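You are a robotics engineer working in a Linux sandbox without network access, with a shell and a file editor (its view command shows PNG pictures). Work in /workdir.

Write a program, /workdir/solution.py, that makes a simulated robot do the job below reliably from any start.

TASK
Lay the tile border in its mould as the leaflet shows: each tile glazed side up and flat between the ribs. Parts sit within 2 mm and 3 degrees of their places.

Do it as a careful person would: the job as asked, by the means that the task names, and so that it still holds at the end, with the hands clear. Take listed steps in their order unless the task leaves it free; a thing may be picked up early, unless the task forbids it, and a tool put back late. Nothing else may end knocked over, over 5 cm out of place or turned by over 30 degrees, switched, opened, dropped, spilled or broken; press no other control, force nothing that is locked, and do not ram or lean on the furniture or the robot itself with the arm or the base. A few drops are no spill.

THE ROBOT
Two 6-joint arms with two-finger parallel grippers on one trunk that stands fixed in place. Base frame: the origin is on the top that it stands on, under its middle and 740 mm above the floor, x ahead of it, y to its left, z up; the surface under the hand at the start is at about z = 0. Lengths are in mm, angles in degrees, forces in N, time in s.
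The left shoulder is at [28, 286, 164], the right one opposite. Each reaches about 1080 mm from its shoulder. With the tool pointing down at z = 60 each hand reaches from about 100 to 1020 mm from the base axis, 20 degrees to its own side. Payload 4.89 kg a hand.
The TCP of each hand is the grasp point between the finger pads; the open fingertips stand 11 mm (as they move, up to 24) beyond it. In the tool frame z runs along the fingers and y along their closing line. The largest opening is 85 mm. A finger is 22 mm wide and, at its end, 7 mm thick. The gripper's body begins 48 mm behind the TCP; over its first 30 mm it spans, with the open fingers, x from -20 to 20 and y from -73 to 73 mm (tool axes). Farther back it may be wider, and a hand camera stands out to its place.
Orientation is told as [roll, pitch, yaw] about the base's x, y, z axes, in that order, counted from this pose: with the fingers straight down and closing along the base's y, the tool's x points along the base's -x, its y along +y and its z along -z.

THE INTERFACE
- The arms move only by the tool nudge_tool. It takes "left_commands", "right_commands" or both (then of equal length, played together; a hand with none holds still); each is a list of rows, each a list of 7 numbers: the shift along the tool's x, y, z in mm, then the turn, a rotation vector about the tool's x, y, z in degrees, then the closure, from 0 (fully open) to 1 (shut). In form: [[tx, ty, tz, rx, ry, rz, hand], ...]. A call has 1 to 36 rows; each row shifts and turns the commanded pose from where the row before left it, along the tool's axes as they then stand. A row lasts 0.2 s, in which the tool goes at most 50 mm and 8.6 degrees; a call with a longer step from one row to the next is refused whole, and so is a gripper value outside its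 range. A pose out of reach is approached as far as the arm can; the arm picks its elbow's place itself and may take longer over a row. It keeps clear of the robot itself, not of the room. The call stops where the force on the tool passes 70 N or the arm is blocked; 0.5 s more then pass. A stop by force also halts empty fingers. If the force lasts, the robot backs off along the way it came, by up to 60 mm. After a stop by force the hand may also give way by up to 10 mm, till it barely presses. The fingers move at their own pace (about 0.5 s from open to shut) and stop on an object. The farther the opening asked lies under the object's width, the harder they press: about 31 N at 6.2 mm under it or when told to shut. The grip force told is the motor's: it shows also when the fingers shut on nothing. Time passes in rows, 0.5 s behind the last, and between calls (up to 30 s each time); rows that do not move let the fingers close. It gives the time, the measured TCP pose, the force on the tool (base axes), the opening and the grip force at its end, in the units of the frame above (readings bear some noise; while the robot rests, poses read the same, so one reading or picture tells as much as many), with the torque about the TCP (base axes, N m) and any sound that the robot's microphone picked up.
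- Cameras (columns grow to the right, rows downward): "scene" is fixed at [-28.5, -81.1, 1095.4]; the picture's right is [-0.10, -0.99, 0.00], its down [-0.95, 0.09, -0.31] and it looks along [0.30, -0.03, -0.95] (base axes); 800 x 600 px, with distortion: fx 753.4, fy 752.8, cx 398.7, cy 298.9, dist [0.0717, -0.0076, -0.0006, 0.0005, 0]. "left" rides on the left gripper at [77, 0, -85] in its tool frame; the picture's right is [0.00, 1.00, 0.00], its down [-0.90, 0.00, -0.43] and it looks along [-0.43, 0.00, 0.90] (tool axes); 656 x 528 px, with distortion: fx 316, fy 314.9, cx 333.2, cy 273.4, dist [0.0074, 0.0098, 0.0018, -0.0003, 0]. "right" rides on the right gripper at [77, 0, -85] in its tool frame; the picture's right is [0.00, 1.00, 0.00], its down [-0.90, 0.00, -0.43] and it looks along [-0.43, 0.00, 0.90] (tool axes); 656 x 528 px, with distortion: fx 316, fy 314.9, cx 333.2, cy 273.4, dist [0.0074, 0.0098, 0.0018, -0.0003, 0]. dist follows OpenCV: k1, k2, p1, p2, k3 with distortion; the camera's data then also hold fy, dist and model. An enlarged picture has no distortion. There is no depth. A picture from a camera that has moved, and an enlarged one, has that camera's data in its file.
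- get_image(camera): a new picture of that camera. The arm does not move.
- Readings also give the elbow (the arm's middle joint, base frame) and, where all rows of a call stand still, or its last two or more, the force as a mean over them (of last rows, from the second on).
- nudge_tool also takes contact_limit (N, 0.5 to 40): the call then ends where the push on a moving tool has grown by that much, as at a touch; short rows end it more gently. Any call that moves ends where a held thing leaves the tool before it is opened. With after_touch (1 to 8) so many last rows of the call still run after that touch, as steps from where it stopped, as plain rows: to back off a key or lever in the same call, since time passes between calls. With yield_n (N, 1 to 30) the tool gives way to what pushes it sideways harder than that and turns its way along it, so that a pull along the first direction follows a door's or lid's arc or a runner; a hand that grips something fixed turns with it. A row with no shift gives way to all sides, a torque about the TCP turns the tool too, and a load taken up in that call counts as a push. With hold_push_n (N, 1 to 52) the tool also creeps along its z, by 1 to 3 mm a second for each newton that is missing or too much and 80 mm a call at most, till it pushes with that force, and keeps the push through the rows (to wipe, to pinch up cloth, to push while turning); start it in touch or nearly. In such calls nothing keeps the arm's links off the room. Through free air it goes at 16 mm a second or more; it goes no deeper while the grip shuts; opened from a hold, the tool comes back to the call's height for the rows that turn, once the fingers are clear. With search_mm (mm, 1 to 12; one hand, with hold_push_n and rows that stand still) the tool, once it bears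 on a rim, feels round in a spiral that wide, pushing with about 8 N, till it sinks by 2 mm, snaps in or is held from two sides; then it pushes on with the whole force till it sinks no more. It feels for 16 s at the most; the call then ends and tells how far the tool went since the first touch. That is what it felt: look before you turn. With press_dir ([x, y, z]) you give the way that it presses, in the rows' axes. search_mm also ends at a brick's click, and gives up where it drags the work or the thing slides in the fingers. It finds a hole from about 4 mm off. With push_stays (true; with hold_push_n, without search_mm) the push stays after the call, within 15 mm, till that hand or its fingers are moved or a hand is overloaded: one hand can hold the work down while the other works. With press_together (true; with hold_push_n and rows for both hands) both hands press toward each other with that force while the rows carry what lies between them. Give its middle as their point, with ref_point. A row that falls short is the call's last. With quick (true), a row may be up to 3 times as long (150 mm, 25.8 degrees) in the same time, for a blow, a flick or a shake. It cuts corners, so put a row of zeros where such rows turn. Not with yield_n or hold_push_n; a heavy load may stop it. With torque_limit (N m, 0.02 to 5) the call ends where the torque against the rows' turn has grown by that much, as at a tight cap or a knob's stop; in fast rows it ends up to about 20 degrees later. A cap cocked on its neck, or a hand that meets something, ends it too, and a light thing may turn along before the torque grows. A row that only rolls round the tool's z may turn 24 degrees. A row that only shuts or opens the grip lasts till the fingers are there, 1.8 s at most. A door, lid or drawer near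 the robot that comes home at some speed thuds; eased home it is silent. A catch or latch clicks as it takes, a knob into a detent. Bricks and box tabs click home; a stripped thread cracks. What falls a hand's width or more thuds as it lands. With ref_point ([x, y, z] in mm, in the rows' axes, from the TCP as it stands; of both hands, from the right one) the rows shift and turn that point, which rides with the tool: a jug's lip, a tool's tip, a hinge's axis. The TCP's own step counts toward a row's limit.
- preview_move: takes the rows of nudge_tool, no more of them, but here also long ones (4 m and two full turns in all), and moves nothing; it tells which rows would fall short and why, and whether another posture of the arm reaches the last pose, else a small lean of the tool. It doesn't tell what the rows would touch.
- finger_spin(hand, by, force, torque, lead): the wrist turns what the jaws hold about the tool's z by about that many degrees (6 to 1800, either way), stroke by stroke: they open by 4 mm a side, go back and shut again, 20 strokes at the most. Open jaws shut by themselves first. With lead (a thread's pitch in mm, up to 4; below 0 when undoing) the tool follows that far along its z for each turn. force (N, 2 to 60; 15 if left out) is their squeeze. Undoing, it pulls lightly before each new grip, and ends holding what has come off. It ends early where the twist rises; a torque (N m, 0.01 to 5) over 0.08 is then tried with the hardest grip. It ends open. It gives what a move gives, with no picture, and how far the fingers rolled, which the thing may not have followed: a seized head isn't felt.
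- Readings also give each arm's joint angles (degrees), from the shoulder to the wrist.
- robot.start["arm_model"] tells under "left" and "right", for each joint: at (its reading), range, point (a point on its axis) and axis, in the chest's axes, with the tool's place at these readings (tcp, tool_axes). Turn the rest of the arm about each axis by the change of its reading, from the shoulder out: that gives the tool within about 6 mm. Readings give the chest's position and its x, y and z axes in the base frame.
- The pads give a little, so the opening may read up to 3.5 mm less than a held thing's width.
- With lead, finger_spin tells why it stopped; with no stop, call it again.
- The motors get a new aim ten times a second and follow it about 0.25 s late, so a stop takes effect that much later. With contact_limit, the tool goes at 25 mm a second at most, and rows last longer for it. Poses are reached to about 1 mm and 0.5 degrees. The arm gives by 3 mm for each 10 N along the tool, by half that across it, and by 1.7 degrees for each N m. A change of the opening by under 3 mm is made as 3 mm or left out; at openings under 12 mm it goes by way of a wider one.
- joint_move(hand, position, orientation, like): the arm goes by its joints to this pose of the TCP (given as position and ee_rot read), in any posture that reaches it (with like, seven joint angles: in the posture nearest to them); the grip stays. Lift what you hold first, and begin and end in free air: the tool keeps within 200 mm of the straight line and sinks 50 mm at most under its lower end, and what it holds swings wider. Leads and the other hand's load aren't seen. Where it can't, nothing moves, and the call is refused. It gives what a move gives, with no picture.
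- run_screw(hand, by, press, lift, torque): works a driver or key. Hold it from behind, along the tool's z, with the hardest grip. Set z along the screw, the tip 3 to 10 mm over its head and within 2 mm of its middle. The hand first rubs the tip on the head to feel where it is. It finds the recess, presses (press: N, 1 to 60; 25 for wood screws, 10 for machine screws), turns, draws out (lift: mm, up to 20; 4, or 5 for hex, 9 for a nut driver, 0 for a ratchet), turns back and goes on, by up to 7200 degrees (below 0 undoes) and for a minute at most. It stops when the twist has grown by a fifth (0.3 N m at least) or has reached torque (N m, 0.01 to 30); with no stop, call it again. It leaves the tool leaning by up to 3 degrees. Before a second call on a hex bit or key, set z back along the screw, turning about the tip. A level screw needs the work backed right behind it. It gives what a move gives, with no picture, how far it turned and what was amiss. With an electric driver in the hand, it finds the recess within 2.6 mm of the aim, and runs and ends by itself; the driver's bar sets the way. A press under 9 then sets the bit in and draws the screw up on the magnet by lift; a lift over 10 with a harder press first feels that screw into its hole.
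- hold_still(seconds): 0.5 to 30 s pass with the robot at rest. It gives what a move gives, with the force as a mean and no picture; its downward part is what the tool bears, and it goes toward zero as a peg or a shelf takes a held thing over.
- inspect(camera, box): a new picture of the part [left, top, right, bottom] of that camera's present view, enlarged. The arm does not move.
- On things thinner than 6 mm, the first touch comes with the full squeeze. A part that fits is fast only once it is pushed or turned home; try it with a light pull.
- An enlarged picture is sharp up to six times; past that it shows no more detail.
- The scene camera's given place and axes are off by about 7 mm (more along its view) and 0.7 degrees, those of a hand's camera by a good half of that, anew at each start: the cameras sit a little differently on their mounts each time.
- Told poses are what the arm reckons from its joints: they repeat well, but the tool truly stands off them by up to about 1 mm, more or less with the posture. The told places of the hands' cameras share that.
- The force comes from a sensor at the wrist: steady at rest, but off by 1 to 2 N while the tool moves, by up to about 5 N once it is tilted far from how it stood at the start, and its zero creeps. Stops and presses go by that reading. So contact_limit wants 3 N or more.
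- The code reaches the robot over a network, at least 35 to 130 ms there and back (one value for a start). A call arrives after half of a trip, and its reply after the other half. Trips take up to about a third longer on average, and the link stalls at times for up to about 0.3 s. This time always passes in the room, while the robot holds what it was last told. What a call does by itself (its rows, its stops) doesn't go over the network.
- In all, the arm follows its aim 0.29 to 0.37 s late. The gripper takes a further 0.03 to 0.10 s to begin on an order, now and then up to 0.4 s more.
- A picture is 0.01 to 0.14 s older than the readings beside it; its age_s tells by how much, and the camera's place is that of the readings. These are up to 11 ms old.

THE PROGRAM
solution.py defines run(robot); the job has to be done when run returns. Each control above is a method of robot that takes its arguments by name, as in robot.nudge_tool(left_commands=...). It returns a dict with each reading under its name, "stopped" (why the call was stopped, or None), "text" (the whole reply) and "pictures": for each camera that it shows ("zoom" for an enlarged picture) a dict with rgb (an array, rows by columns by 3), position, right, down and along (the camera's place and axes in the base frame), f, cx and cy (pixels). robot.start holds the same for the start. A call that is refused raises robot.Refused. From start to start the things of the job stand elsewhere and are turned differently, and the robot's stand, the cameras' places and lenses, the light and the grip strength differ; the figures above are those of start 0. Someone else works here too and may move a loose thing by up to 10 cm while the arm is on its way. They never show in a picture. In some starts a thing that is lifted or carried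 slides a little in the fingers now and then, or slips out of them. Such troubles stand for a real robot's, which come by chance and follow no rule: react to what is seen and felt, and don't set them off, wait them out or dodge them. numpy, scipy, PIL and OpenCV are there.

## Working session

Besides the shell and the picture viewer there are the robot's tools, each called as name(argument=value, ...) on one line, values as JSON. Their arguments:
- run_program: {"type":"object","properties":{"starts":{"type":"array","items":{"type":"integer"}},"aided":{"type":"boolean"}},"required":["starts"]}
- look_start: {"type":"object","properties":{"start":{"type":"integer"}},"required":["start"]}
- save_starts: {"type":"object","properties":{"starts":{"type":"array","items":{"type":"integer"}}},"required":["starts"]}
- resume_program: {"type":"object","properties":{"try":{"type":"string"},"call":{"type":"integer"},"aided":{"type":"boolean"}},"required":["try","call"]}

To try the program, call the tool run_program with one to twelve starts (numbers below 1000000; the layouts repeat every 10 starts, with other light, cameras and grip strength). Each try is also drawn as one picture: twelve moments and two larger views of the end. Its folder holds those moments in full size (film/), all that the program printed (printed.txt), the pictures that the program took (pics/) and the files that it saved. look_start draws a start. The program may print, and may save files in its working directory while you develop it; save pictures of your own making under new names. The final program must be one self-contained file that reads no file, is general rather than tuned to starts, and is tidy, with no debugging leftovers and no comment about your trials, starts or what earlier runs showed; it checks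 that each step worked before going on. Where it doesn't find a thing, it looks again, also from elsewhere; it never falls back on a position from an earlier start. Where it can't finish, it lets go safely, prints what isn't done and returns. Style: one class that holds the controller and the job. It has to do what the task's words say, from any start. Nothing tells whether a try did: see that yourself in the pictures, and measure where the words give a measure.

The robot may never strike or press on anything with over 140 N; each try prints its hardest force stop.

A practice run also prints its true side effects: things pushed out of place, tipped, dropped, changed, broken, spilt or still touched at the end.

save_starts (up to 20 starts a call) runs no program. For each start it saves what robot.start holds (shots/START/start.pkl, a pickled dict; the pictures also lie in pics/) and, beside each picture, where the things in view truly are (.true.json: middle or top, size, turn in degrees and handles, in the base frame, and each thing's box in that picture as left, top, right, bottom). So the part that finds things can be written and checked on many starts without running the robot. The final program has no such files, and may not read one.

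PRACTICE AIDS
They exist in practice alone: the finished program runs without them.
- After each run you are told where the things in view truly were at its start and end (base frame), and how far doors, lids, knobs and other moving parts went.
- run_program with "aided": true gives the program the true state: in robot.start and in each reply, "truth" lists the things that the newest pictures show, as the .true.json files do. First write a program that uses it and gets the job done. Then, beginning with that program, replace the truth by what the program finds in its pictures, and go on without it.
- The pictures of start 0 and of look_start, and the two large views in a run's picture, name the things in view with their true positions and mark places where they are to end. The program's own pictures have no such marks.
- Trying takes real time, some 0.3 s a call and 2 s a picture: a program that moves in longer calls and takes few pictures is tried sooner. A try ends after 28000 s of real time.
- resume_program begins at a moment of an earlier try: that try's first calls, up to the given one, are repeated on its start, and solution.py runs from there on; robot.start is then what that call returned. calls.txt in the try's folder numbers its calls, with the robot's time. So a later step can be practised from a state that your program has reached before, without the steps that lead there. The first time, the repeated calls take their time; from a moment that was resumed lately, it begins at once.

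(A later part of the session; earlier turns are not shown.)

View /workdir/runs/012_start8/film.png

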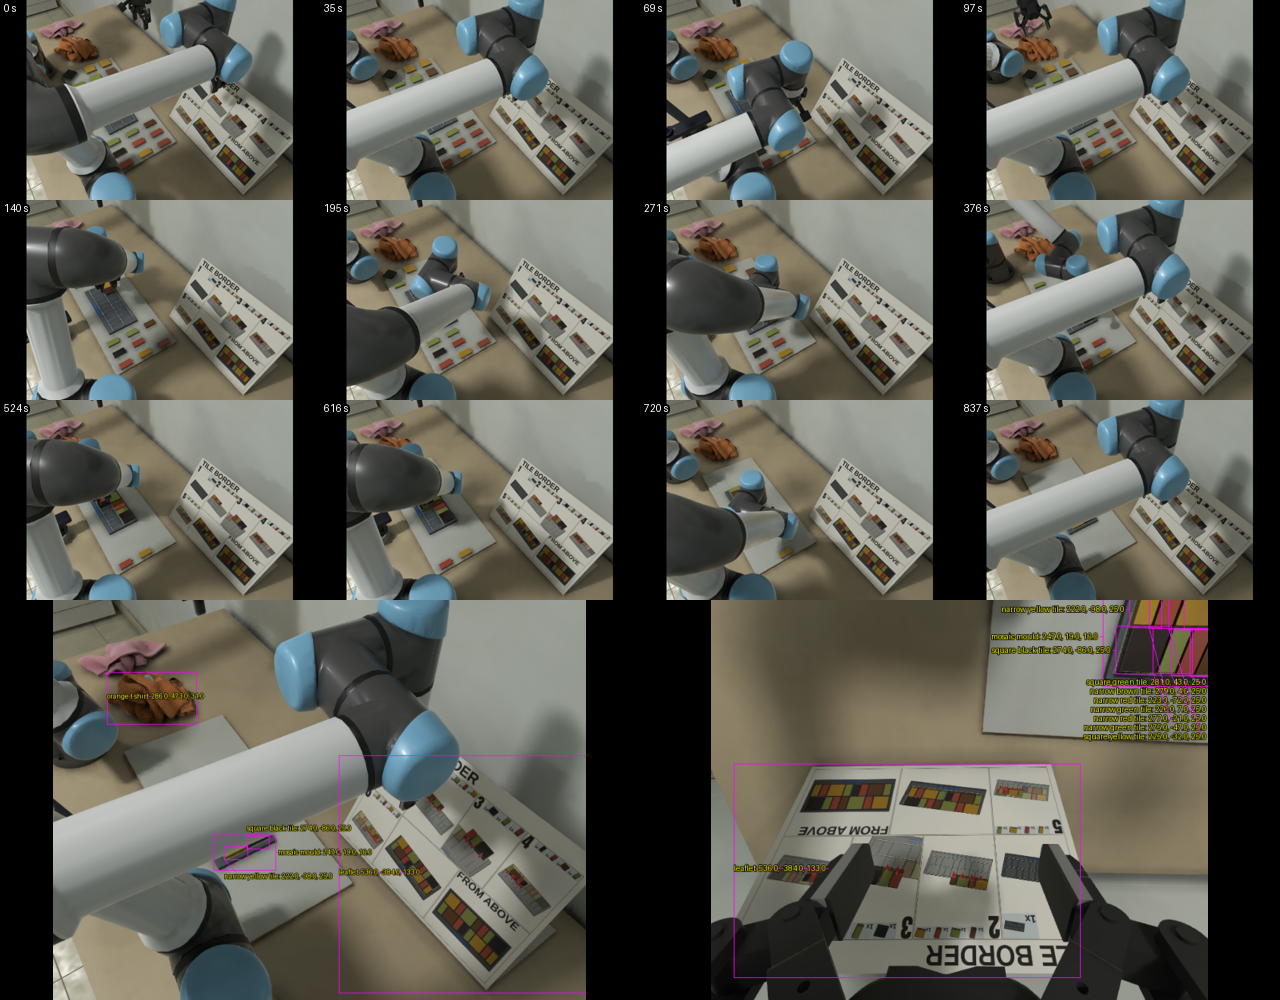

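```bash
cd /workdir && wc -l final.py && sed -n 1,420p final.py
```

```text
1216 final.py
"""Lay a tile border in its mould as the leaflet shows.

Each hand's camera is first calibrated on the mould's ribs. The ribs give the cells, the leaflet
their glazes. The tiles are then found, laid row by row, pressed home and checked.

Lengths are in mm and angles in degrees. A pose is [x, y, z, roll, pitch, yaw] of the TCP. The
mould is [x, y, z, yaw] of the middle of its floor; u runs along it, v away from its blue strip.
"""
import itertools
from types import SimpleNamespace as Record

import cv2
import numpy as np
from scipy.optimize import least_squares
from scipy.spatial.transform import Rotation

# The mould. Each hand's heights are shifted so that the floor, as it feels it, lies at FLOOR.
FLOOR, PLATE_THICKNESS = 19.0, 10.0
PLATE = np.array([[-138, -72], [138, -72], [138, 60], [-138, 60]], np.float32)
FLOOR_TINT = np.array([0.88, 1.0, 1.12])
STRIP_V = -63.4
PITCH, UNITS, ROW = 26.0, 10, 52.0
RIB_HEIGHT, RIB_FOOT, RIB_CREST = 4.0, 1.05, 0.25
ALL_CUTS = [(row, k) for row in (1, -1) for k in range(UNITS + 1)]

# The tiles. Their z axis points out of the glazed face; the glaze runs most of the way down their sides.
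LENGTH, THICKNESS, JOINT, ROUNDING = 49.0, 12.0, 3.0, 1.5
HUES = {'red': (7, 11), 'brown': (27.5, 8.5), 'yellow': (45.5, 9), 'green': (77, 18)}
GLAZES = list(HUES) + ['black']
MAT = FLOOR - PLATE_THICKNESS
LAID_TOP = FLOOR + THICKNESS

# The stances that a tile is sought in: its roll and pitch, and how far it may lean from that.
FLAT = [(0, 0, 0)]
FALLEN = [(0, 0, 0), (0, 0, 12), (0, 0, 55), (0, 90, 20), (90, 0, 10)]
FACE_DOWN = [(0, 180, 0), (0, 180, 12), (0, 180, 50)]

# The hands.
DOWN = np.diag([-1.0, 1.0, -1.0])
FULL_OPENING, PRESS_OPENING = 85.0, 24.0
CAMERA = np.array([77.0, 0.0, -85.0])
WRIST_LENGTH, WRIST_NEAREST, ARM_RADIUS = 260.0, 243.0, 75.0
STANDOFF, TRAVEL_HEIGHT, CARRY_LEVEL = 58.0, 95.0, LAID_TOP + 7.0
CLOSE_UP = [170, 130, 498, 394]
TIME_LIMIT = 3000.0

UP = np.array([0.0, 0.0, 1.0])
CORNERS = np.array(list(itertools.product((-1.0, 1.0), repeat=3)))
EDGES = [(axis, signs) for axis in range(3) for signs in itertools.product((-1.0, 1.0), repeat=2)]
EDGE_SIDES = np.array([np.insert(signs, axis, 0.0) for axis, signs in EDGES])
EDGE_WAYS = np.eye(3)[[axis for axis, _ in EDGES]]
SKIN = np.array(list(itertools.product(np.linspace(-1, 1, 5), np.linspace(-1, 1, 5), (-1, 1))))
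SIDEWAYS = np.array([[np.cos(angle), np.sin(angle), 0] for angle in np.radians(np.arange(0, 360, 60))])
FACE_SPOTS = np.array([[x, y, 1] for x in (-0.75, -0.3, 0.3, 0.75) for y in (-0.85, -0.3, 0.3, 0.85)])
SIDE_SPOTS = np.array([[1, along, z] for along in (-0.8, -0.3, 0.3, 0.8) for z in (-0.1, 0.6)])


# ---------------------------------------------------------------- geometry

def turn(roll=0.0, pitch=0.0, yaw=0.0):
    return Rotation.from_euler('xyz', [roll, pitch, yaw], degrees=True).as_matrix()


def wrap(angle, period=360.0):
    return (angle + period / 2) % period - period / 2


def ramp(value, zero, one):
    return np.clip((value - zero) / (one - zero), 0, 1)


def apart(a, b):
    """The level distance between two points."""
    return float(np.hypot(a[0] - b[0], a[1] - b[1]))


def tool_axes(pose):
    return turn(*pose[3:]) @ DOWN


def pose_of(position, axes):
    return np.r_[position, Rotation.from_matrix(axes @ DOWN).as_euler('xyz', degrees=True)]


def upright(point, z, yaw):
    return np.array([point[0], point[1], z, 0.0, 0.0, yaw])


def at_height(pose, z):
    return np.r_[pose[:2], z, pose[3:]]


def backed(pose, distance):
    """The pose drawn back along the fingers."""
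    return np.r_[pose[:3] - distance * tool_axes(pose)[:, 2], pose[3:]]


def gaze(target, distance, lean, yaw):
    """The pose whose camera has the target in the free middle of its picture."""
    line = turn(pitch=-12) @ UP
    return np.r_[target - turn(0, lean, yaw) @ DOWN @ (CAMERA + distance * line), 0, lean, yaw]


def on_mould(mould, uvz):
    return mould[:3] + np.asarray(uvz, float) @ turn(yaw=mould[3]).T


def corners(box):
    return box.centre + (CORNERS * box.size / 2) @ box.axes.T


def tilt(tile):
    return np.degrees(np.arccos(np.clip(tile.axes[2, 2], -1, 1)))


def heading(tile):
    return np.degrees(np.arctan2(-tile.axes[0, 1], tile.axes[1, 1]))


def kind(tile):
    return tile.glaze, tile.size[0]


def clearance(points, boxes):
    """How far each point lies outside the nearest box; below zero inside one."""
    nearest = np.full(points.shape[:-1], np.inf)
    for box in boxes:
        beyond = abs((points - box.centre) @ box.axes) - box.size / 2
        nearest = np.minimum(nearest, np.linalg.norm(np.maximum(beyond, 0), axis=-1) + np.minimum(beyond.max(-1), 0))
    return nearest


def unrest(centres, axes, size, solids):
    """How far each of many poses of a tile sinks into the solids, and how far it would fall or tip."""
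    arms = (SKIN * (size / 2 - ROUNDING)) @ axes.transpose(0, 2, 1)
    gaps = clearance(centres[:, None] + arms, solids)
    # A thing at rest is borne on every side of its middle; it may lie on ribs, which aren't among the solids.
    borne = np.where(arms @ SIDEWAYS.T > -1, gaps[..., None], 100).min(1).max(1)
    return np.maximum(-gaps.min(1), 0), np.maximum(borne - ROUNDING - RIB_HEIGHT, 0)


def tip_reach(opening):
    """How far the fingertips stand beyond the TCP."""
    return float(np.interp(opening, [25, 42.5, 49, 59, 68.5, 85], [23.9, 22.2, 21.2, 19.3, 16.8, 11.0]))


def gripper_parts(opening):
    """Pads, links and body in the tool's frame, each as the corners of a convex solid."""
    tip, inner = tip_reach(opening), opening / 2

    def slab(x, y0, y1, z):
        return [[side * x, y, z] for side in (-1, 1) for y in (y0, y1)]

    pad = slab(11, inner, inner + 7, tip) + slab(11, inner, inner + 9, tip - 38)
    link = slab(8, inner + 4, inner + 13, tip - 9) + slab(16, inner + 6, inner + 30, tip - 38) + slab(21, 24, 73, -56)
    body = slab(21, -73, 73, -54) + slab(38, -73, 73, -70)
    return [np.array(part) * [1, side, 1] for part in (pad, link) for side in (-1, 1)] + [np.array(body)]


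def hand_outline(opening):
    """Points on the hand, its camera and its wrist that could meet something first, in the tool's frame."""
    parts = gripper_parts(opening)
    pads = [(a + b) / 2 for pad in parts[:2] for a, b in itertools.combinations(pad[:4], 2)]
    pads += [point - rise * UP for pad in parts[:2] for point in pad[:4] for rise in (5, 10, 20)]
    behind = np.vstack([CAMERA + CORNERS * [25, 25, 15], CORNERS * [45, 45, 50] - 150 * UP])
    return np.vstack(parts + pads + [behind])


# ---------------------------------------------------------------- pictures

def make_view(picture, pose, opening, hand, arms):
    """A picture as a pinhole view in balanced colours, with the fingers and the arms masked."""
    rgb, f = np.ascontiguousarray(picture['rgb']), picture['f']
    frame = np.full(rgb.shape[:2], 255, np.uint8)
    if picture.get('dist') is not None:
        lens, pinhole = (np.array([[f, 0, picture['cx']], [0, fy, picture['cy']], [0, 0, 1]])
                         for fy in (picture.get('fy', f), f))
        rgb, frame = (cv2.undistort(image, lens, np.array(picture['dist'], float), None, pinhole) for image in (rgb, frame))
    axes = Rotation.from_matrix(np.stack([picture['right'], picture['down'], picture['along']], 1)).as_matrix()
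    view = Record(rgb=(rgb * hand.gains).astype(np.float32), f=f, middle=np.array([picture['cx'], picture['cy']]),
                  told=(picture['position'] - hand.shift, axes), pose=pose, slopes={},
                  frame=cv2.erode(frame, np.ones((5, 5), np.uint8), borderValue=0) == 255)
    set_mount(view, hand.mount)
    parts = [pose[:3] + part @ tool_axes(pose).T for part in gripper_parts(opening)]
    view.sight = view.frame & ~cover(view, parts, int(f / 100 * (0.5 if hand.calibrated else 8))) & ~cover_balls(view, arms)
    view.white = max(np.percentile(view.rgb.max(2)[view.sight], 85), 1.0)
    soft = cv2.GaussianBlur(view.rgb, (0, 0), 0.8)
    view.glaze, view.biscuit = glaze_maps(soft, view.white), biscuit_map(soft, view.white)
    red, green, blue = np.log(view.rgb + 0.12 * view.white).transpose(2, 0, 1)
    view.tones = np.dstack([(red + green + blue) / 3, 2 * (red - green), 2 * (green - blue)]).astype(np.float32)
    return view


def set_mount(view, mount):
    """Correct the camera's told place by a shift and a rotation vector in its own axes."""
    position, axes = view.told
    view.eye = position + axes @ mount[:3]
    view.axes = axes @ Rotation.from_rotvec(mount[3:], degrees=True).as_matrix()


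def project(view, points):
    local = (points - view.eye) @ view.axes
    return local[..., :2] / np.maximum(local[..., 2:], 5.0) * view.f + view.middle


def onto_level(view, pixels, z):
    rays = np.c_[(pixels - view.middle) / view.f, np.ones(len(pixels))] @ view.axes.T
    return view.eye + rays * (z - view.eye[2]) / np.minimum(rays[:, 2:], -0.05)


def sample(image, pixels):
    """The image's values at the pixels; zero outside it."""
    image = image.astype(np.float32, copy=False)
    rows = pixels.reshape(-1, pixels.shape[-2], 2).astype(np.float32)
    parts = [cv2.remap(image, rows[i:i + 30000], None, cv2.INTER_LINEAR) for i in range(0, len(rows), 30000)]
    return np.concatenate(parts).reshape(pixels.shape[:-1] + image.shape[2:])


def cover(view, solids, grow=0):
    """The pixels that convex solids take up."""
    mask = np.zeros(view.frame.shape, np.uint8)
    for points in solids:
        cv2.fillConvexPoly(mask, cv2.convexHull(np.round(project(view, points).clip(-4000, 4000)).astype(np.int32)), 1)
    return cv2.dilate(mask, np.ones((2 * grow + 1,) * 2, np.uint8)) > 0


def cover_balls(view, centres):
    """The pixels that balls as thick as an arm take up."""
    pixels = np.indices(view.frame.shape).T[..., ::-1].transpose(1, 0, 2)
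    rays = np.dstack([(pixels - view.middle) / view.f, np.ones(view.frame.shape)]).astype(np.float32)
    rays /= np.linalg.norm(rays, axis=2, keepdims=True)
    local = ((centres - view.eye) @ view.axes).astype(np.float32)
    return (rays @ local.T > np.sqrt(np.maximum((local ** 2).sum(1) - ARM_RADIUS ** 2, 1))).any(2)


def glaze_maps(rgb, white):
    """For each glaze, how much each pixel looks like it, from 0 to 1."""
    hue, vivid, value = cv2.split(cv2.cvtColor((rgb / white).astype(np.float32), cv2.COLOR_RGB2HSV))
    coloured = ramp(vivid * value / (value + 0.04), 0.19, 0.31)
    maps = {name: coloured * ramp(abs(wrap(hue - middle)), span + 3, span - 3) for name, (middle, span) in HUES.items()}
    # Black glaze is a little purple, shadows are a little green and the mould's floor is blue.
    red, green, blue = np.log(rgb + 3).transpose(2, 0, 1)
    lightness = value * (1 - 5 * np.clip(red + blue - 2 * green, -0.1, 0.07)) * (1 + 0.5 * ramp(blue - red, 0.09, 0.2))
    maps['black'] = ramp(lightness, 0.58, 0.36) * ramp(vivid * value, 0.13, 0.07)
    return maps


def biscuit_map(rgb, white):
    """How much each pixel looks like a tile's bare underside, which is light and a little warm."""
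    red, green, blue = np.log(rgb + 3).transpose(2, 0, 1)
    return (ramp(abs(red - blue - 0.11), 0.13, 0.07) * ramp(abs(red - green - 0.02), 0.1, 0.05)
            * ramp(rgb.max(2) / white, 0.35, 0.55)).astype(np.float32)


# ---------------------------------------------------------------- the mould

def rib_spots(cuts):
    """Points on the ribs' feet, five for each cross rib first, and the direction across the rib at each."""
    spots = [[(k - UNITS / 2) * PITCH, row * v, 0, 1, 0, 0] for row, k in cuts for v in (8, 17, 26, 35, 44)]
    spots += [[(k + part - UNITS / 2) * PITCH, v, 0, 0, 1, 0]
              for v in (-ROW, 0, ROW) for k in range(UNITS) for part in (0.3, 0.7)]
    return np.hsplit(np.array(spots, float), 2)


def rib_outline(view, mould, ribs):
    """Where the ribs should show: middle, half width, direction across, and one mm along."""
    spots, across = ribs
    points = [spots, spots + across[:, [1, 0, 2]]]
    points += [spots + side * width * across + z * UP
               for side in (-1, 1) for width, z in ((RIB_FOOT, 0), (RIB_CREST, RIB_HEIGHT))]
    pixels = project(view, on_mould(mould, np.stack(points)))
    along = pixels[1] - pixels[0]
    normal = along[:, ::-1] * [1, -1] / np.linalg.norm(along, axis=1, keepdims=True)
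    offsets = ((pixels[2:] - pixels[0]) * normal).sum(-1)
    low, high = offsets.min(0)[:, None], offsets.max(0)[:, None]
    return pixels[0] + normal * (low + high) / 2, (high - low) / 2, normal, along


def measure_ribs(view, mould, ribs, reach, sight):
    """The light ridges that lie within reach of where the ribs should show."""
    middle, half, normal, along = rib_outline(view, mould, ribs)
    scale = np.linalg.norm(along, axis=1, keepdims=True)
    steps, gap = np.linspace(-reach, reach, 41) * scale, np.maximum(0.8, 0.3 * scale)
    grey = cv2.GaussianBlur(np.log(view.rgb.mean(2) + 10), (0, 0), 0.7)

    def level(offset):
        line = middle[:, None] + normal[:, None] * (steps + offset)[..., None]
        return np.mean([sample(grey, line + k * along[:, None]) for k in (-3, -1.5, 0, 1.5, 3)], 0)

    rise, fall = level(gap - half) - level(-gap - half), level(half - gap) - level(half + gap)
    weaker = np.minimum(rise, fall)
    best = np.arange(len(middle)), (weaker + 0.25 * (rise + fall)).argmax(1)
    seen = sample(sight, middle) > 0.99
    return Record(pixels=middle + normal * steps[best][:, None], weights=normal / scale,
                  seen=seen, good=seen & (weaker[best] > 0.06))


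def rib_errors(view, mould, ribs, found):
    return ((rib_outline(view, mould, ribs)[0] - found.pixels) * found.weights).sum(1)


def fit_mould(view, mould, cuts, sight, reaches, stiffness):
    """The mould moved onto the ribs in one view, with the rib points that were seen and that matched."""
    ribs, start = rib_spots(cuts), mould

    def errors(pose):
        error = rib_errors(view, pose, ribs, found)[found.good]
        return np.r_[error / np.hypot(1, 4 * error / reach), (pose - start) * stiffness]

    for reach in reaches:
        found = measure_ribs(view, mould, ribs, reach, sight)
        mould = least_squares(errors, mould).x
    matched = found.good & (abs(rib_errors(view, mould, ribs, found)) < 0.7)
    return Record(mould=mould, seen=found.seen, matched=matched, share=matched.sum() / max(found.seen.sum(), 10))


def match_mould(view, guesses, cuts):
    """The fit that matches the most ribs among those begun from several guesses, or None."""
    fits = [fit_mould(view, guess, cuts, view.sight, (9, 6, 3, 1.5), [0.01, 0.01, 0.01, 0.05]) for guess in guesses]
    return max(fits, key=lambda fit: fit.matched.sum(), default=None)


def find_mould(view, cuts):
    """The best fit among those begun from anything like the blue strip, or None."""
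    red, green, blue = view.rgb.transpose(2, 0, 1)
    vivid = (blue - red > 0.42 * blue + 4) & (blue > 1.2 * green) & view.sight
    count, labels = cv2.connectedComponents(vivid.astype(np.uint8))
    guesses = []
    for label in np.flatnonzero(np.bincount(labels[vivid], minlength=count) > 40):
        points = onto_level(view, np.argwhere(labels == label)[:, ::-1], FLOOR)[:, :2].astype(np.float32)
        centre, size, _ = cv2.minAreaRect(points)
        if 62 < max(size) < 100 and 4 < min(size) < 18:
            along = np.linalg.eigh(np.cov(points.T))[1][:, 1]
            guesses += [np.r_[centre + STRIP_V * np.array([y, -x]), FLOOR, np.degrees(np.arctan2(y, x))]
                        for x, y in (along, -along)]
    return match_mould(view, guesses, cuts)


def calibrate(views, fits, cuts, floor):
    """The camera's mount and the mould's pose that agree with all views, and the error that is left."""
    ribs, moulds = rib_spots(cuts), [fit.mould for fit in fits]
    state = np.r_[np.zeros(6), moulds[0][[0, 1, 3]]]

    def errors(x):
        parts = [0.1 * x[:3], 1.5 * x[3:6]]
        for view, found in zip(views, founds):
            set_mount(view, x[:6])
            parts.append(rib_errors(view, np.insert(x[6:], 2, floor), ribs, found)[found.good])
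        return np.concatenate(parts)

    for _ in range(3):
        founds = [measure_ribs(view, mould, ribs, 1.5, view.sight) for view, mould in zip(views, moulds)]
        for view, mould, found in zip(views, moulds, founds):
            found.good &= abs(rib_errors(view, mould, ribs, found)) < 0.8
        state = least_squares(errors, state).x
        error = np.median(abs(errors(state)))
        moulds = [np.insert(state[6:], 2, floor)] * len(views)
    return state[:6], moulds[0], error


def present_cuts(views, mould):
    """Those of all possible cross ribs that the views show."""
    fits = [fit_mould(view, mould, ALL_CUTS, view.sight, (1.5,), [1, 1, 1, 3]) for view in views]
    seen, matched = (sum(getattr(fit, name)[:5 * len(ALL_CUTS)].reshape(-1, 5).sum(1) for fit in fits)
                     for name in ('seen', 'matched'))
    return [cut for cut, met in zip(ALL_CUTS, matched > 0.45 * seen) if met or cut[1] in (0, UNITS)]


def cells_between(cuts):
    """The cells in the leaflet's order: the far row, then the row by the strip, each from left to right."""
    cells = []
    for row in (1, -1):
        marks = sorted(k for r, k in cuts if r == row)
        cells += [Record(u=(a + b - UNITS) / 2 * PITCH, v=row * ROW / 2, glaze=None, laid=False,
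                         size=np.array([(b - a) * PITCH - JOINT, LENGTH, THICKNESS]))
                  for a, b in zip(marks, marks[1:])]
    return cells


# ---------------------------------------------------------------- the leaflet

def dark_quads(view):
    """Four-cornered dark pictures on light paper, as corner pixels running anticlockwise."""
    least = cv2.GaussianBlur(view.rgb.min(2), (0, 0), 0.7)
    quads = []
    for span, share in itertools.product((61, 161), (0.4, 0.5, 0.62)):
        paper = cv2.morphologyEx(least, cv2.MORPH_CLOSE, np.ones((span, span), np.uint8))
        ink = cv2.morphologyEx((least < share * paper).astype(np.uint8), cv2.MORPH_OPEN, np.ones((3, 3), np.uint8))
        for outline in cv2.findContours(ink, cv2.RETR_LIST, cv2.CHAIN_APPROX_SIMPLE)[0]:
            hull = cv2.convexHull(outline)
            quad = cv2.approxPolyDP(hull, 0.025 * cv2.arcLength(hull, True), True)[:, 0].astype(np.float32)
            if len(quad) == 4 and cv2.contourArea(outline) > max(800, 0.9 * cv2.contourArea(hull)):
                quads.append(quad if cv2.contourArea(quad, oriented=True) < 0 else quad[::-1])
    return quads


def read_panel(view, quad, cells):
    """How sure it is that the quad shows the finished border, and the glaze that it gives each cell."""
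    warp = cv2.getPerspectiveTransform(PLATE, quad)

    def patch(u, v, du, dv):
        grid = [[u + a * du, v + b * dv] for a, b in itertools.product(np.linspace(-1, 1, 7), repeat=2)]
        return sample(view.rgb, cv2.perspectiveTransform(np.array([grid]), warp))

    red, _, blue = np.array([patch(0, STRIP_V + dv, 25, 1.5)[0].mean(0) for dv in (-3, 0, 3)]).T
    if ((blue - red) / (blue + 5)).max() < 0.3:
        return 0.0, []
    white = max(np.median([patch(u, 0, 3, 50).max(2) for u in (-146, 146)]), 1.0)
    shares = [[share.mean() for share in glaze_maps(patch(cell.u, cell.v, cell.size[0] / 2 - 6, 15), white).values()]
              for cell in cells]
    glazes, ranked = [GLAZES[k] for k in np.argmax(shares, 1)], np.sort(shares, 1)
    return (ranked[:, -1] - ranked[:, -2]).min() * (len(set(glazes)) > 2), glazes


def read_pattern(view, cells):
    readings = [read_panel(view, np.roll(quad, k, 0), cells) for quad in dark_quads(view) for k in range(4)]
    return max(readings, default=(0.0, []))


# ---------------------------------------------------------------- the tiles
```

```bash
cd /workdir && sed -n 420,840p final.py
```

```text
# ---------------------------------------------------------------- the tiles

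def evidence(view, colour, near, blur):
    """A view's slopes, a glaze map and its biscuit map, smoothed by blur mm at the distance of a point."""
    scale = view.f / max((near - view.eye) @ view.axes[:, 2], 40.0)
    sigma = 0.7 * 1.25 ** max(round(np.log(blur * scale / 0.7) / np.log(1.25)), 0)
    if sigma not in view.slopes:
        tones = cv2.GaussianBlur(view.tones, (0, 0), sigma)
        sight = cv2.erode(view.sight.astype(np.float32), np.ones((2 * int(sigma / 2) + 1,) * 2))[..., None]
        view.slopes[sigma] = [np.dstack([cv2.Sobel(tones, -1, dx, 1 - dx, ksize=1, scale=1.25 * np.hypot(sigma, 0.8)) * sight,
                                         sight]) for dx in (1, 0)]
    return Record(view=view, slopes=view.slopes[sigma], margin=1.5 * scale + sigma,
                  colours=cv2.GaussianBlur(np.dstack([colour, view.biscuit]), (0, 0), sigma / 2))


def box_score(seen, centres, axes, size):
    """How well each of many poses of a tile matches one view: by its edges, and by its colours."""
    view, half = seen.view, size / 2 - 0.15
    eye = np.einsum('nji,nj->ni', axes, view.eye - centres)
    facing = (EDGE_SIDES * eye[:, None] - abs(EDGE_SIDES) * half) / np.linalg.norm(eye, axis=1)[:, None, None]
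    fronts = (facing > 0).sum(2)
    weight = np.where(fronts == 1, 1.0, 0.6 * (fronts == 2) * ramp(np.where(facing > 0, facing, 1).min(2), 0, 0.15))

    def pixels(local):
        return project(view, centres[:, None] + local @ axes.transpose(0, 2, 1)).astype(np.float32)

    bulge = (abs(facing).sum(2, keepdims=True) - abs(facing)) * abs(EDGE_SIDES)
    middles = EDGE_SIDES * (half - ROUNDING + ROUNDING * bulge / np.linalg.norm(bulge, axis=2, keepdims=True))
    starts = pixels(middles - 0.85 * half * EDGE_WAYS)
    runs = pixels(middles + 0.85 * half * EDGE_WAYS) - starts
    length = np.linalg.norm(runs, axis=2) + 1e-6
    normal = runs[..., ::-1] * np.float32([1, -1]) / length[..., None]
    normal *= np.sign(((starts - pixels(np.zeros((1, 3)))) * normal).sum(2, keepdims=True))

    shown = weight > 0
    points = starts[shown][:, None] + runs[shown][:, None] * np.linspace(0, 1, 8, dtype=np.float32)[:, None]
    normal = normal[shown][:, None]
    across, down = (sample(slopes, points) for slopes in seen.slopes)
    slope = (across[..., :3] * normal[..., :1] + down[..., :3] * normal[..., 1:]).reshape(-1, 2, 4, 3).mean(2)
    strength = np.linalg.norm(slope, axis=2)
    edge, rim = np.zeros(weight.shape), np.zeros(weight.shape + (2,))
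    edge[shown] = (strength / (strength + 0.3)).mean(1) + 0.3 * (1 - across[..., 3].mean(1))
    rim[shown] = sample(seen.colours, points + normal * seen.margin).mean(1)
    outline = (length * (fronts == 1))[..., None]
    around = (rim * outline).sum(1) / outline.sum(1)

    # Each face in view should show glaze, or biscuit if it is the underside, and the surroundings should not.
    faces = np.stack([sample(seen.colours, pixels(spots * half * np.where(way > 0, np.sign(eye), 1)[:, None])).mean(1) - around
                      for spots, way in zip((SIDE_SPOTS, SIDE_SPOTS[:, [1, 0, 2]], FACE_SPOTS), np.eye(3))], 1)
    faces = np.where((eye < 0) & (UP > 0), faces[..., 1], faces[..., 0])
    return np.average(edge, 1, weight * length), np.average(faces, 1, eye ** 2 / size)


def fit_tile(views, colours, guess, spread, count=400, solids=()):
    """The pose near a guess that matches the views best and rests among the solids.

    spread is how far it may shift along and turn about the base's axes. The search keeps several
    poses alive and shakes them less and less, in ever sharper pictures.
    """
    rng, spread = np.random.default_rng(0), np.array(spread, float)

    def poses(x):
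        tipped, spun = (Rotation.from_rotvec(x[:, 3:] * mask, degrees=True) for mask in (1 - UP, UP))
        return guess.centre + x[:, :3], (tipped * spun).as_matrix() @ guess.axes

    def scores(x):
        centres, axes = poses(x)
        edge, colour = np.mean([box_score(seen, centres, axes, guess.size) for seen in layers], 0)
        sunk, unborne = unrest(centres, axes, guess.size, solids) if solids else (0, 0)
        return edge + 0.6 * colour - 0.03 * (sunk + unborne * (spread[2] > 0)), edge, colour

    kept, width = np.vstack([np.zeros(6), rng.uniform(-1, 1, (count, 6)) * spread]), max(count // 100, 8)
    for blur in (2.5, 1.2, 0.6, 0.3):
        layers = [evidence(view, colour, guess.centre, blur) for view, colour in zip(views, colours)]
        unlike = []
        for x in kept[np.argsort(-scores(kept)[0])]:
            if len(unlike) < width and all(abs((x - other) / [1, 1, 1, 3, 3, 3]).max() > blur for other in unlike):
                unlike.append(x)
        kept, width = np.array(unlike), max(width // 2, 2)
        for step in np.geomspace(1.3, 0.25, 4 if spread[3] == 0 else 8):
            shake = rng.normal(size=(len(kept), 40, 6)) * blur * step * [1, 1, 1, 2.5, 2.5, 2]
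            shake *= rng.random(shake.shape) < 0.7
            shake[:, 0] = 0
            brood = np.clip(kept[:, None] + shake, -spread, spread)
            kept = brood[np.arange(len(kept)), scores(brood.reshape(-1, 6))[0].reshape(len(kept), -1).argmax(1)]
    score, edge, colour = scores(kept)
    best = score.argmax()
    centres, axes = poses(kept)
    return Record(centre=centres[best], axes=axes[best], size=guess.size, glaze=guess.glaze,
                  score=score[best], edge=edge[best], colour=colour[best])


def glaze_share(view, tile):
    """How much of the tile's glazed face shows its glaze."""
    face = tile.centre + (FACE_SPOTS * tile.size / 2) @ tile.axes.T
    return float(sample(view.glaze[tile.glaze] * view.sight, project(view, face)).mean())


def fit_resting(views, colours, glaze, widths, point, solids, stances):
    """The tile at a point, in the width and stance that fit best; plain flat is the likeliest."""
    solids = [box for box in solids if clearance(point, [box]) < 60]
    fits = []
    for width, (roll, pitch, lean) in itertools.product(widths, stances):
        guess = Record(centre=np.r_[point[:2], FLOOR + 4 if lean else MAT + THICKNESS / 2], axes=turn(roll, pitch),
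                       size=np.array([width, LENGTH, THICKNESS]), glaze=glaze)
        spin = 180 if 90 in (roll, pitch) else 92
        spread, count = ((20, 20, 20, lean, lean, spin), 3000) if lean else ((18, 18, 0, 0, 0, spin), 1000)
        fit = fit_tile(views, colours, guess, spread, count, solids)
        fits.append((fit.score - 0.03 * bool(lean), fit))
    return max(fits, key=lambda pair: pair[0])[1]


def find_tiles(views, wanted, grid, bar, known, solids, stances):
    """The tiles of the wanted kinds, other than the known ones; bar is the score to reach at each grid point."""
    pixels = [project(view, grid) for view in views]
    seen = sum(sample(view.sight, at) for view, at in zip(views, pixels))
    found = []
    for glaze in GLAZES:
        widths = sorted({width for name, width in wanted if name == glaze})
        signs = [view.biscuit if stances is FACE_DOWN else view.glaze[glaze] for view in views]
        untried = np.isfinite(bar) & bool(widths)
        for _ in range(8 + 2 * len(wanted)):
            others = [corners(tile) for tile in known + found if tile.glaze == glaze or stances is FACE_DOWN]
            free = [view.sight & ~cover(view, others, 1) for view in views]
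            votes = sum(sample(sign * mask, at) for sign, mask, at in zip(signs, free, pixels))
            votes = (votes / np.maximum(seen, 1.5)).astype(np.float32)
            votes = (cv2.GaussianBlur(votes, (0, 0), 3) - cv2.blur(votes, (35, 35))) * untried
            if votes.max() < (0.3 if stances is FACE_DOWN else 0.15):
                break
            index = np.unravel_index(votes.argmax(), votes.shape)
            point = grid[index]
            untried &= np.linalg.norm(grid - point, axis=2) > 22
            around = point + CORNERS * [15, 15, 0]
            using = [k for k, view in enumerate(views) if sample(view.sight, project(view, around)).min() > 0.5]
            if len(using) < 2:
                continue
            colours = [np.where(free[k], views[k].glaze[glaze], 0.3 * views[k].glaze[glaze]) for k in using]
            tile = fit_resting([views[k] for k in using], colours, glaze, widths, point, solids + known + found, stances)
            if tile.edge > 0.36 and tile.colour > 0.3 and tile.score > bar[index]:
                found.append(tile)
            if sum(tile.glaze == glaze and tile.score > 1 for tile in found) >= [name for name, _ in wanted].count(glaze):
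                break
    found.sort(key=lambda tile: -tile.score)
    return [tile for k, tile in enumerate(found) if list(map(kind, found[:k])).count(kind(tile)) < wanted.count(kind(tile))]


# ---------------------------------------------------------------- the job

class TileLayer:
    """Drives the two arms, one at a time, and lays the border."""

    def __init__(self, robot):
        self.robot, self.reading = robot, robot.start
        self.hands = [Record(name=name, side=side, opening=FULL_OPENING, shift=np.zeros(3), mount=np.zeros(6),
                             gains=np.ones(3), calibrated=False, jaw_offsets=[], holding=False, at_limit=False,
                             base=np.add(robot.start['chest position'], robot.start['arm_model'][name]['point'][0]))
                      for name, side in (('right', -1), ('left', 1))]
        for hand in self.hands:
            hand.aim = self.pose(hand)
        self.active = None
        self.mould, self.cuts, self.cells = None, ALL_CUTS, []
        self.loose, self.lost, self.mat, self.just_sighted = [], 0, None, False
        self.rng = np.random.default_rng(0)

    # ------------------------------------------------------------ moving

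    def pose(self, hand):
        return np.r_[self.reading[hand.name + '_position'] - hand.shift, self.reading[hand.name + '_ee_rot']]

    def gap(self, hand):
        return self.reading[hand.name + '_opening']

    def rows(self, hand, way, step, swing):
        """The rows that lead from the hand's present aim through the poses of a way."""
        rows = []
        for start, goal in zip([hand.aim] + way, way):
            change = goal - start
            count = int(np.ceil(max(1, np.linalg.norm(change[:3]) / step, abs(change[3:]).sum() / swing)))
            poses = np.linspace(start, goal, count + 1)
            for a, b in zip(poses, poses[1:]):
                back = tool_axes(a).T
                twist = Rotation.from_matrix(back @ tool_axes(b)).as_rotvec(degrees=True)
                rows.append(np.r_[back @ (b - a)[:3], twist, 1 - hand.opening / FULL_OPENING].tolist())
        return rows

    def reachable(self, hand, way):
        try:
            reply = self.robot.preview_move(**{hand.name + '_commands': self.rows(hand, way, 150, 45)})
        except self.robot.Refused:
            return False
        return 'every row is in reach' in reply['text']

    def move(self, hand, way, opening=None, step=40, **options):
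        """Follow a way of poses; tell whether the hand came to its end without a stop."""
        if opening is not None:
            hand.opening = min(opening, FULL_OPENING)
        rows = self.rows(hand, way, step, 8)
        for first in range(0, len(rows), 36):
            self.reading = self.robot.nudge_tool(**{hand.name + '_commands': rows[first:first + 36]}, **options)
            if self.reading['stopped']:
                break
        error = self.pose(hand) - way[-1]
        # Rows add up from the commanded pose, which no reading tells: small errors are mostly tracking noise.
        hand.aim = self.pose(hand) - (0 if self.reading['stopped'] else np.clip(0.6 * error, -0.35, 0.35))
        there = np.linalg.norm(error[:3]) < 2.5 and abs(wrap(error[3:])).max() < 2.5
        hand.at_limit |= not (there or self.reading['stopped'] or 'hold_push_n' in options)
        return there and not self.reading['stopped']

    def ease_off(self, hand):
        """If the arm has fallen short of its aim, raise the hand away from that limit of its reach."""
        if hand.at_limit:
            outward = backed(hand.aim, WRIST_LENGTH)[:2] - hand.base[:2]
            escapes = [np.r_[hand.aim[:3] + np.r_[out * outward / np.linalg.norm(outward), 25], lean * hand.aim[3:5], hand.aim[5]]
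                       for lean in (1, 0.7, 0.4) for out in (30, 60, -30)]
            escape = next((pose for pose in escapes if self.reachable(hand, [pose])), None)
            hand.at_limit = escape is None
            if escape is not None:
                self.move(hand, [escape])

    def set_jaws(self, hand, opening):
        self.move(hand, [hand.aim], opening)

    def feel(self, hand, way):
        """Follow a way slowly; tell whether the hand came to its end without touching anything."""
        return self.move(hand, way, step=4, contact_limit=4)

    def ease_in(self, hand, pose, *before):
        """Come in along the fingers as far as a touch allows, settling first so far before the pose."""
        if self.feel(hand, [backed(pose, distance) for distance in before]):
            self.feel(hand, [pose])

    def way_to(self, hand, goal, height=TRAVEL_HEIGHT):
        """Up, across and down to a goal; the hand turns only well clear of its arm's base."""
        def clear(pose):
            outward = pose[:2] - hand.base[:2]
            return np.r_[hand.base[:2] + outward * max(1, 265 / np.linalg.norm(outward)), pose[2:]]

        start, end = (at_height(pose, max(pose[2], height)) for pose in (hand.aim, goal))
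        way = [hand.aim]
        for pose in (start, clear(start), clear(end), end, goal):
            if abs(pose - way[-1]).max() > 0.01:
                way.append(pose)
        return way[1:] or way

    def go(self, hand, goal, opening=None):
        for _ in range(2):
            self.ease_off(hand)
            if self.move(hand, self.way_to(hand, goal), opening):
                return True
        return False

    def park(self, hand):
        self.go(hand, upright([400, hand.side * 330], 330, 0))

    def use(self, hand):
        """Clear the way for one hand by parking the other."""
        if self.active and self.active is not hand:
            self.park(self.active)
        self.active = hand
        self.ease_off(hand)

    def in_time(self):
        return self.reading['time_s'] < TIME_LIMIT

    def hands_by_nearness(self, point):
        return sorted(self.hands, key=lambda hand: -hand.side * (point[1] - self.mould[1] / 2))

    # ------------------------------------------------------------ looking

    def look(self, hand, box=None):
        if box is None:
            picture = self.robot.get_image(camera=hand.name)['pictures'][hand.name]
        else:
            picture = self.robot.inspect(camera=hand.name, box=box)['pictures']['zoom']
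        return make_view(picture, self.pose(hand), self.gap(hand), hand, np.vstack([self.arm_line(arm) for arm in self.hands]))

    def arm_line(self, hand):
        """Points along an arm's base, shoulder and upper arm, which can stand before the camera."""
        model = self.robot.start['arm_model'][hand.name]
        swing = (self.reading[hand.name + '_joint angles'][0] - model['at'][0]) * np.array(model['axis'][0])
        aside = Rotation.from_rotvec(swing, degrees=True).apply(np.subtract(model['point'][1], model['point'][0]))
        joints = [hand.base * (1 - UP), hand.base, hand.base + aside, self.reading[hand.name + '_elbow'] + aside]
        return np.vstack([np.linspace(a, b, 10) for a, b in zip(joints, joints[1:])])

    def look_from(self, hand, poses):
        """A view from the first of the poses that the hand reaches, or None."""
        self.use(hand)
        for pose in poses:
            if self.reachable(hand, self.way_to(hand, pose)) and self.go(hand, pose, FULL_OPENING):
                return self.look(hand)
        return None

    def look_around(self, hand, point, distance):
        """Views of a point from three sides."""
        target, twist = np.r_[point[:2], FLOOR], self.rng.uniform(-12, 12)
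        views = [self.look_from(hand, [gaze(target, distance, lean, yaw + twist) for lean in leans])
                 for yaw, leans in ((90, (-15, 0, 15, 30)), (0, (5, 20, 35)), (-90, (-15, 0, 15, 30)))]
        return [view for view in views if view]

    # ------------------------------------------------------------ what is where

    def in_cell(self, cell):
        """The tile of a cell as it lies once laid."""
        return Record(centre=on_mould(self.mould, [cell.u, cell.v, THICKNESS / 2]), axes=turn(yaw=self.mould[3]),
                      size=cell.size, glaze=cell.glaze)

    def laid(self):
        return [self.in_cell(cell) for cell in self.cells if cell.laid]

    def plate(self):
        return Record(centre=on_mould(self.mould, [*PLATE.mean(0), -PLATE_THICKNESS]), axes=turn(yaw=self.mould[3]),
                      size=np.r_[np.ptp(PLATE, axis=0), 2 * PLATE_THICKNESS])

    def grounds(self):
        """The table, the mat and the mould's plate."""
        table = Record(centre=-50 * UP, axes=np.eye(3), size=np.array([4000.0, 4000.0, 100.0]))
        return [table, self.plate()] + ([self.mat] if self.mat else [])

    def obstacles(self, but=None):
        ribs = Record(centre=self.mould[:3], axes=turn(yaw=self.mould[3]),
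                      size=np.array([UNITS * PITCH + 2, 2 * ROW + 2, 2 * RIB_HEIGHT]))
        return [self.plate(), ribs] + self.laid() + [tile for tile in self.loose if tile is not but]

    def missing(self):
        """The kinds of tile that the empty cells want and that aren't known to lie anywhere."""
        wanted = [kind(cell) for cell in self.cells if not cell.laid]
        for tile in self.loose:
            if kind(tile) in wanted:
                wanted.remove(kind(tile))
        return wanted

    def forget(self, tile):
        self.loose = [other for other in self.loose if other is not tile]

    def sight_mould(self, hand):
        """Search the table for the mould."""
        for x, y in ((330, 60), (330, -150), (330, 270), (450, 0), (400, 400), (400, -300)):
            view = self.look_from(hand, [np.array([x, hand.side * y, 330, 0, 10, 0])])
            fit = view and find_mould(view, self.cuts)
            laid = sum(cell.laid for cell in self.cells) / max(len(self.cells), 1)
            if fit and fit.share > 0.5 - 0.35 * laid:
                return np.r_[fit.mould[:2], FLOOR, fit.mould[3]]
        return None

    def calibrate_hand(self, hand, mould):
        """Find how the hand's camera sits, and the mould as this hand meets it, by views and a touch."""
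        hand.mount, hand.shift, hand.gains, hand.calibrated = np.zeros(6), np.zeros(3), np.ones(3), False
        hand.aim = self.pose(hand)
        across = wrap(mould[3] + 90, 180) + 90
        views = [self.look_from(hand, [upright(mould, 170, across - 90)])]
        fits = [views[0] and find_mould(views[0], self.cuts)]
        if not fits[0] or fits[0].share < 0.5:
            return False
        mould = fits[0].mould
        cuts = present_cuts(views, mould)
        guesses = [mould + [x, y, 0, 0] for x, y in itertools.product((0, -10, 10), repeat=2)]
        for u, z, yaw in ((0, 100, -180), (0, 100, 0), (-80, 80, 0), (80, 80, 0)):
            view = self.look_from(hand, [upright(on_mould(mould, [u, 0, 0]), z, across + yaw)])
            fit = view and match_mould(view, guesses, cuts)
            if fit and fit.share > 0.6:
                views.append(view)
                fits.append(fit)
        if len(views) < 3:
            return False
        _, mould, error = calibrate(views, fits, cuts, FLOOR)
        cuts = present_cuts(views, mould)
        cells = cells_between(cuts)
        if error > 0.35 or max(cell.size[0] for cell in cells) > LENGTH:
            return False

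        wide = min(cells, key=lambda cell: abs(cell.u) - 10 * cell.size[0])
        spot = upright(on_mould(mould, [wide.u, wide.v, 0]), FLOOR + tip_reach(PRESS_OPENING), across)
        self.go(hand, backed(spot, 25), PRESS_OPENING)
        floor = self.touch(hand, backed(spot, -25))
        self.move(hand, [at_height(hand.aim, TRAVEL_HEIGHT)])
        if floor is None:
            return False
        for view in views:
            set_mount(view, np.zeros(6))
        hand.mount, mould, _ = calibrate(views, fits, cuts, floor)
        view = self.look(hand)
        if fit_mould(view, mould, cuts, view.sight, (1.5,), [1, 1, 1, 3]).share < 0.65:
            return False

        middles = on_mould(mould, [[cell.u, cell.v, 0] for cell in cells])
        tint = np.median([rgb / rgb[1] for view in views for rgb in sample(view.rgb * view.sight[..., None], project(view, middles))
                          if rgb[1] > 5], 0)
        if self.mould is None:
            self.mould, self.cuts, self.cells = np.r_[mould[:2], FLOOR, mould[3]], cuts, cells
        hand.gains, hand.shift, hand.calibrated = FLOOR_TINT / tint, (mould - self.mould)[:3], True
        hand.shift[:2] *= np.linalg.norm(hand.shift[:2]) < 4
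        hand.aim[:3] -= hand.shift
        self.mould = mould - np.r_[hand.shift, 0]
        return True

    def touch(self, hand, deepest):
        """Press the fingertips lightly on what is below, and give its height, or None."""
        if self.feel(hand, [deepest]):
            return None
        self.move(hand, [hand.aim] * 5, hold_push_n=6)
        return self.pose(hand)[2] - tip_reach(self.gap(hand))

    def read_leaflet(self):
        """Give each cell its glaze from the leaflet's picture of the finished border."""
        for y, x in ((430, 390), (260, 390), (590, 380), (60, 390), (350, 330), (510, 330)):
            for hand in self.hands:
                view = self.look_from(hand, [np.array([x, hand.side * y, 315, 0, lean, 0]) for lean in (-25, -15)])
                sure, glazes = read_pattern(view, self.cells) if view else (0, [])
                if sure > 0.5:
                    for cell, glaze in zip(self.cells, glazes):
                        cell.glaze = glaze
                    return True
        return False

    def off_mat(self, points):
        return clearance(points * (1 - UP), [self.mat]) if self.mat else np.zeros(points.shape[:-1])

    def scan(self, hand, point, distance, *stance_lists):
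        """Look at the place around a point for tiles that are missing. A find off the mat has to be a sure one."""
        views = self.look_around(hand, point, distance)
        spans = (np.arange(middle - share * distance, middle + share * distance, 3.0) for middle, share in zip(point, (0.6, 0.7)))
```

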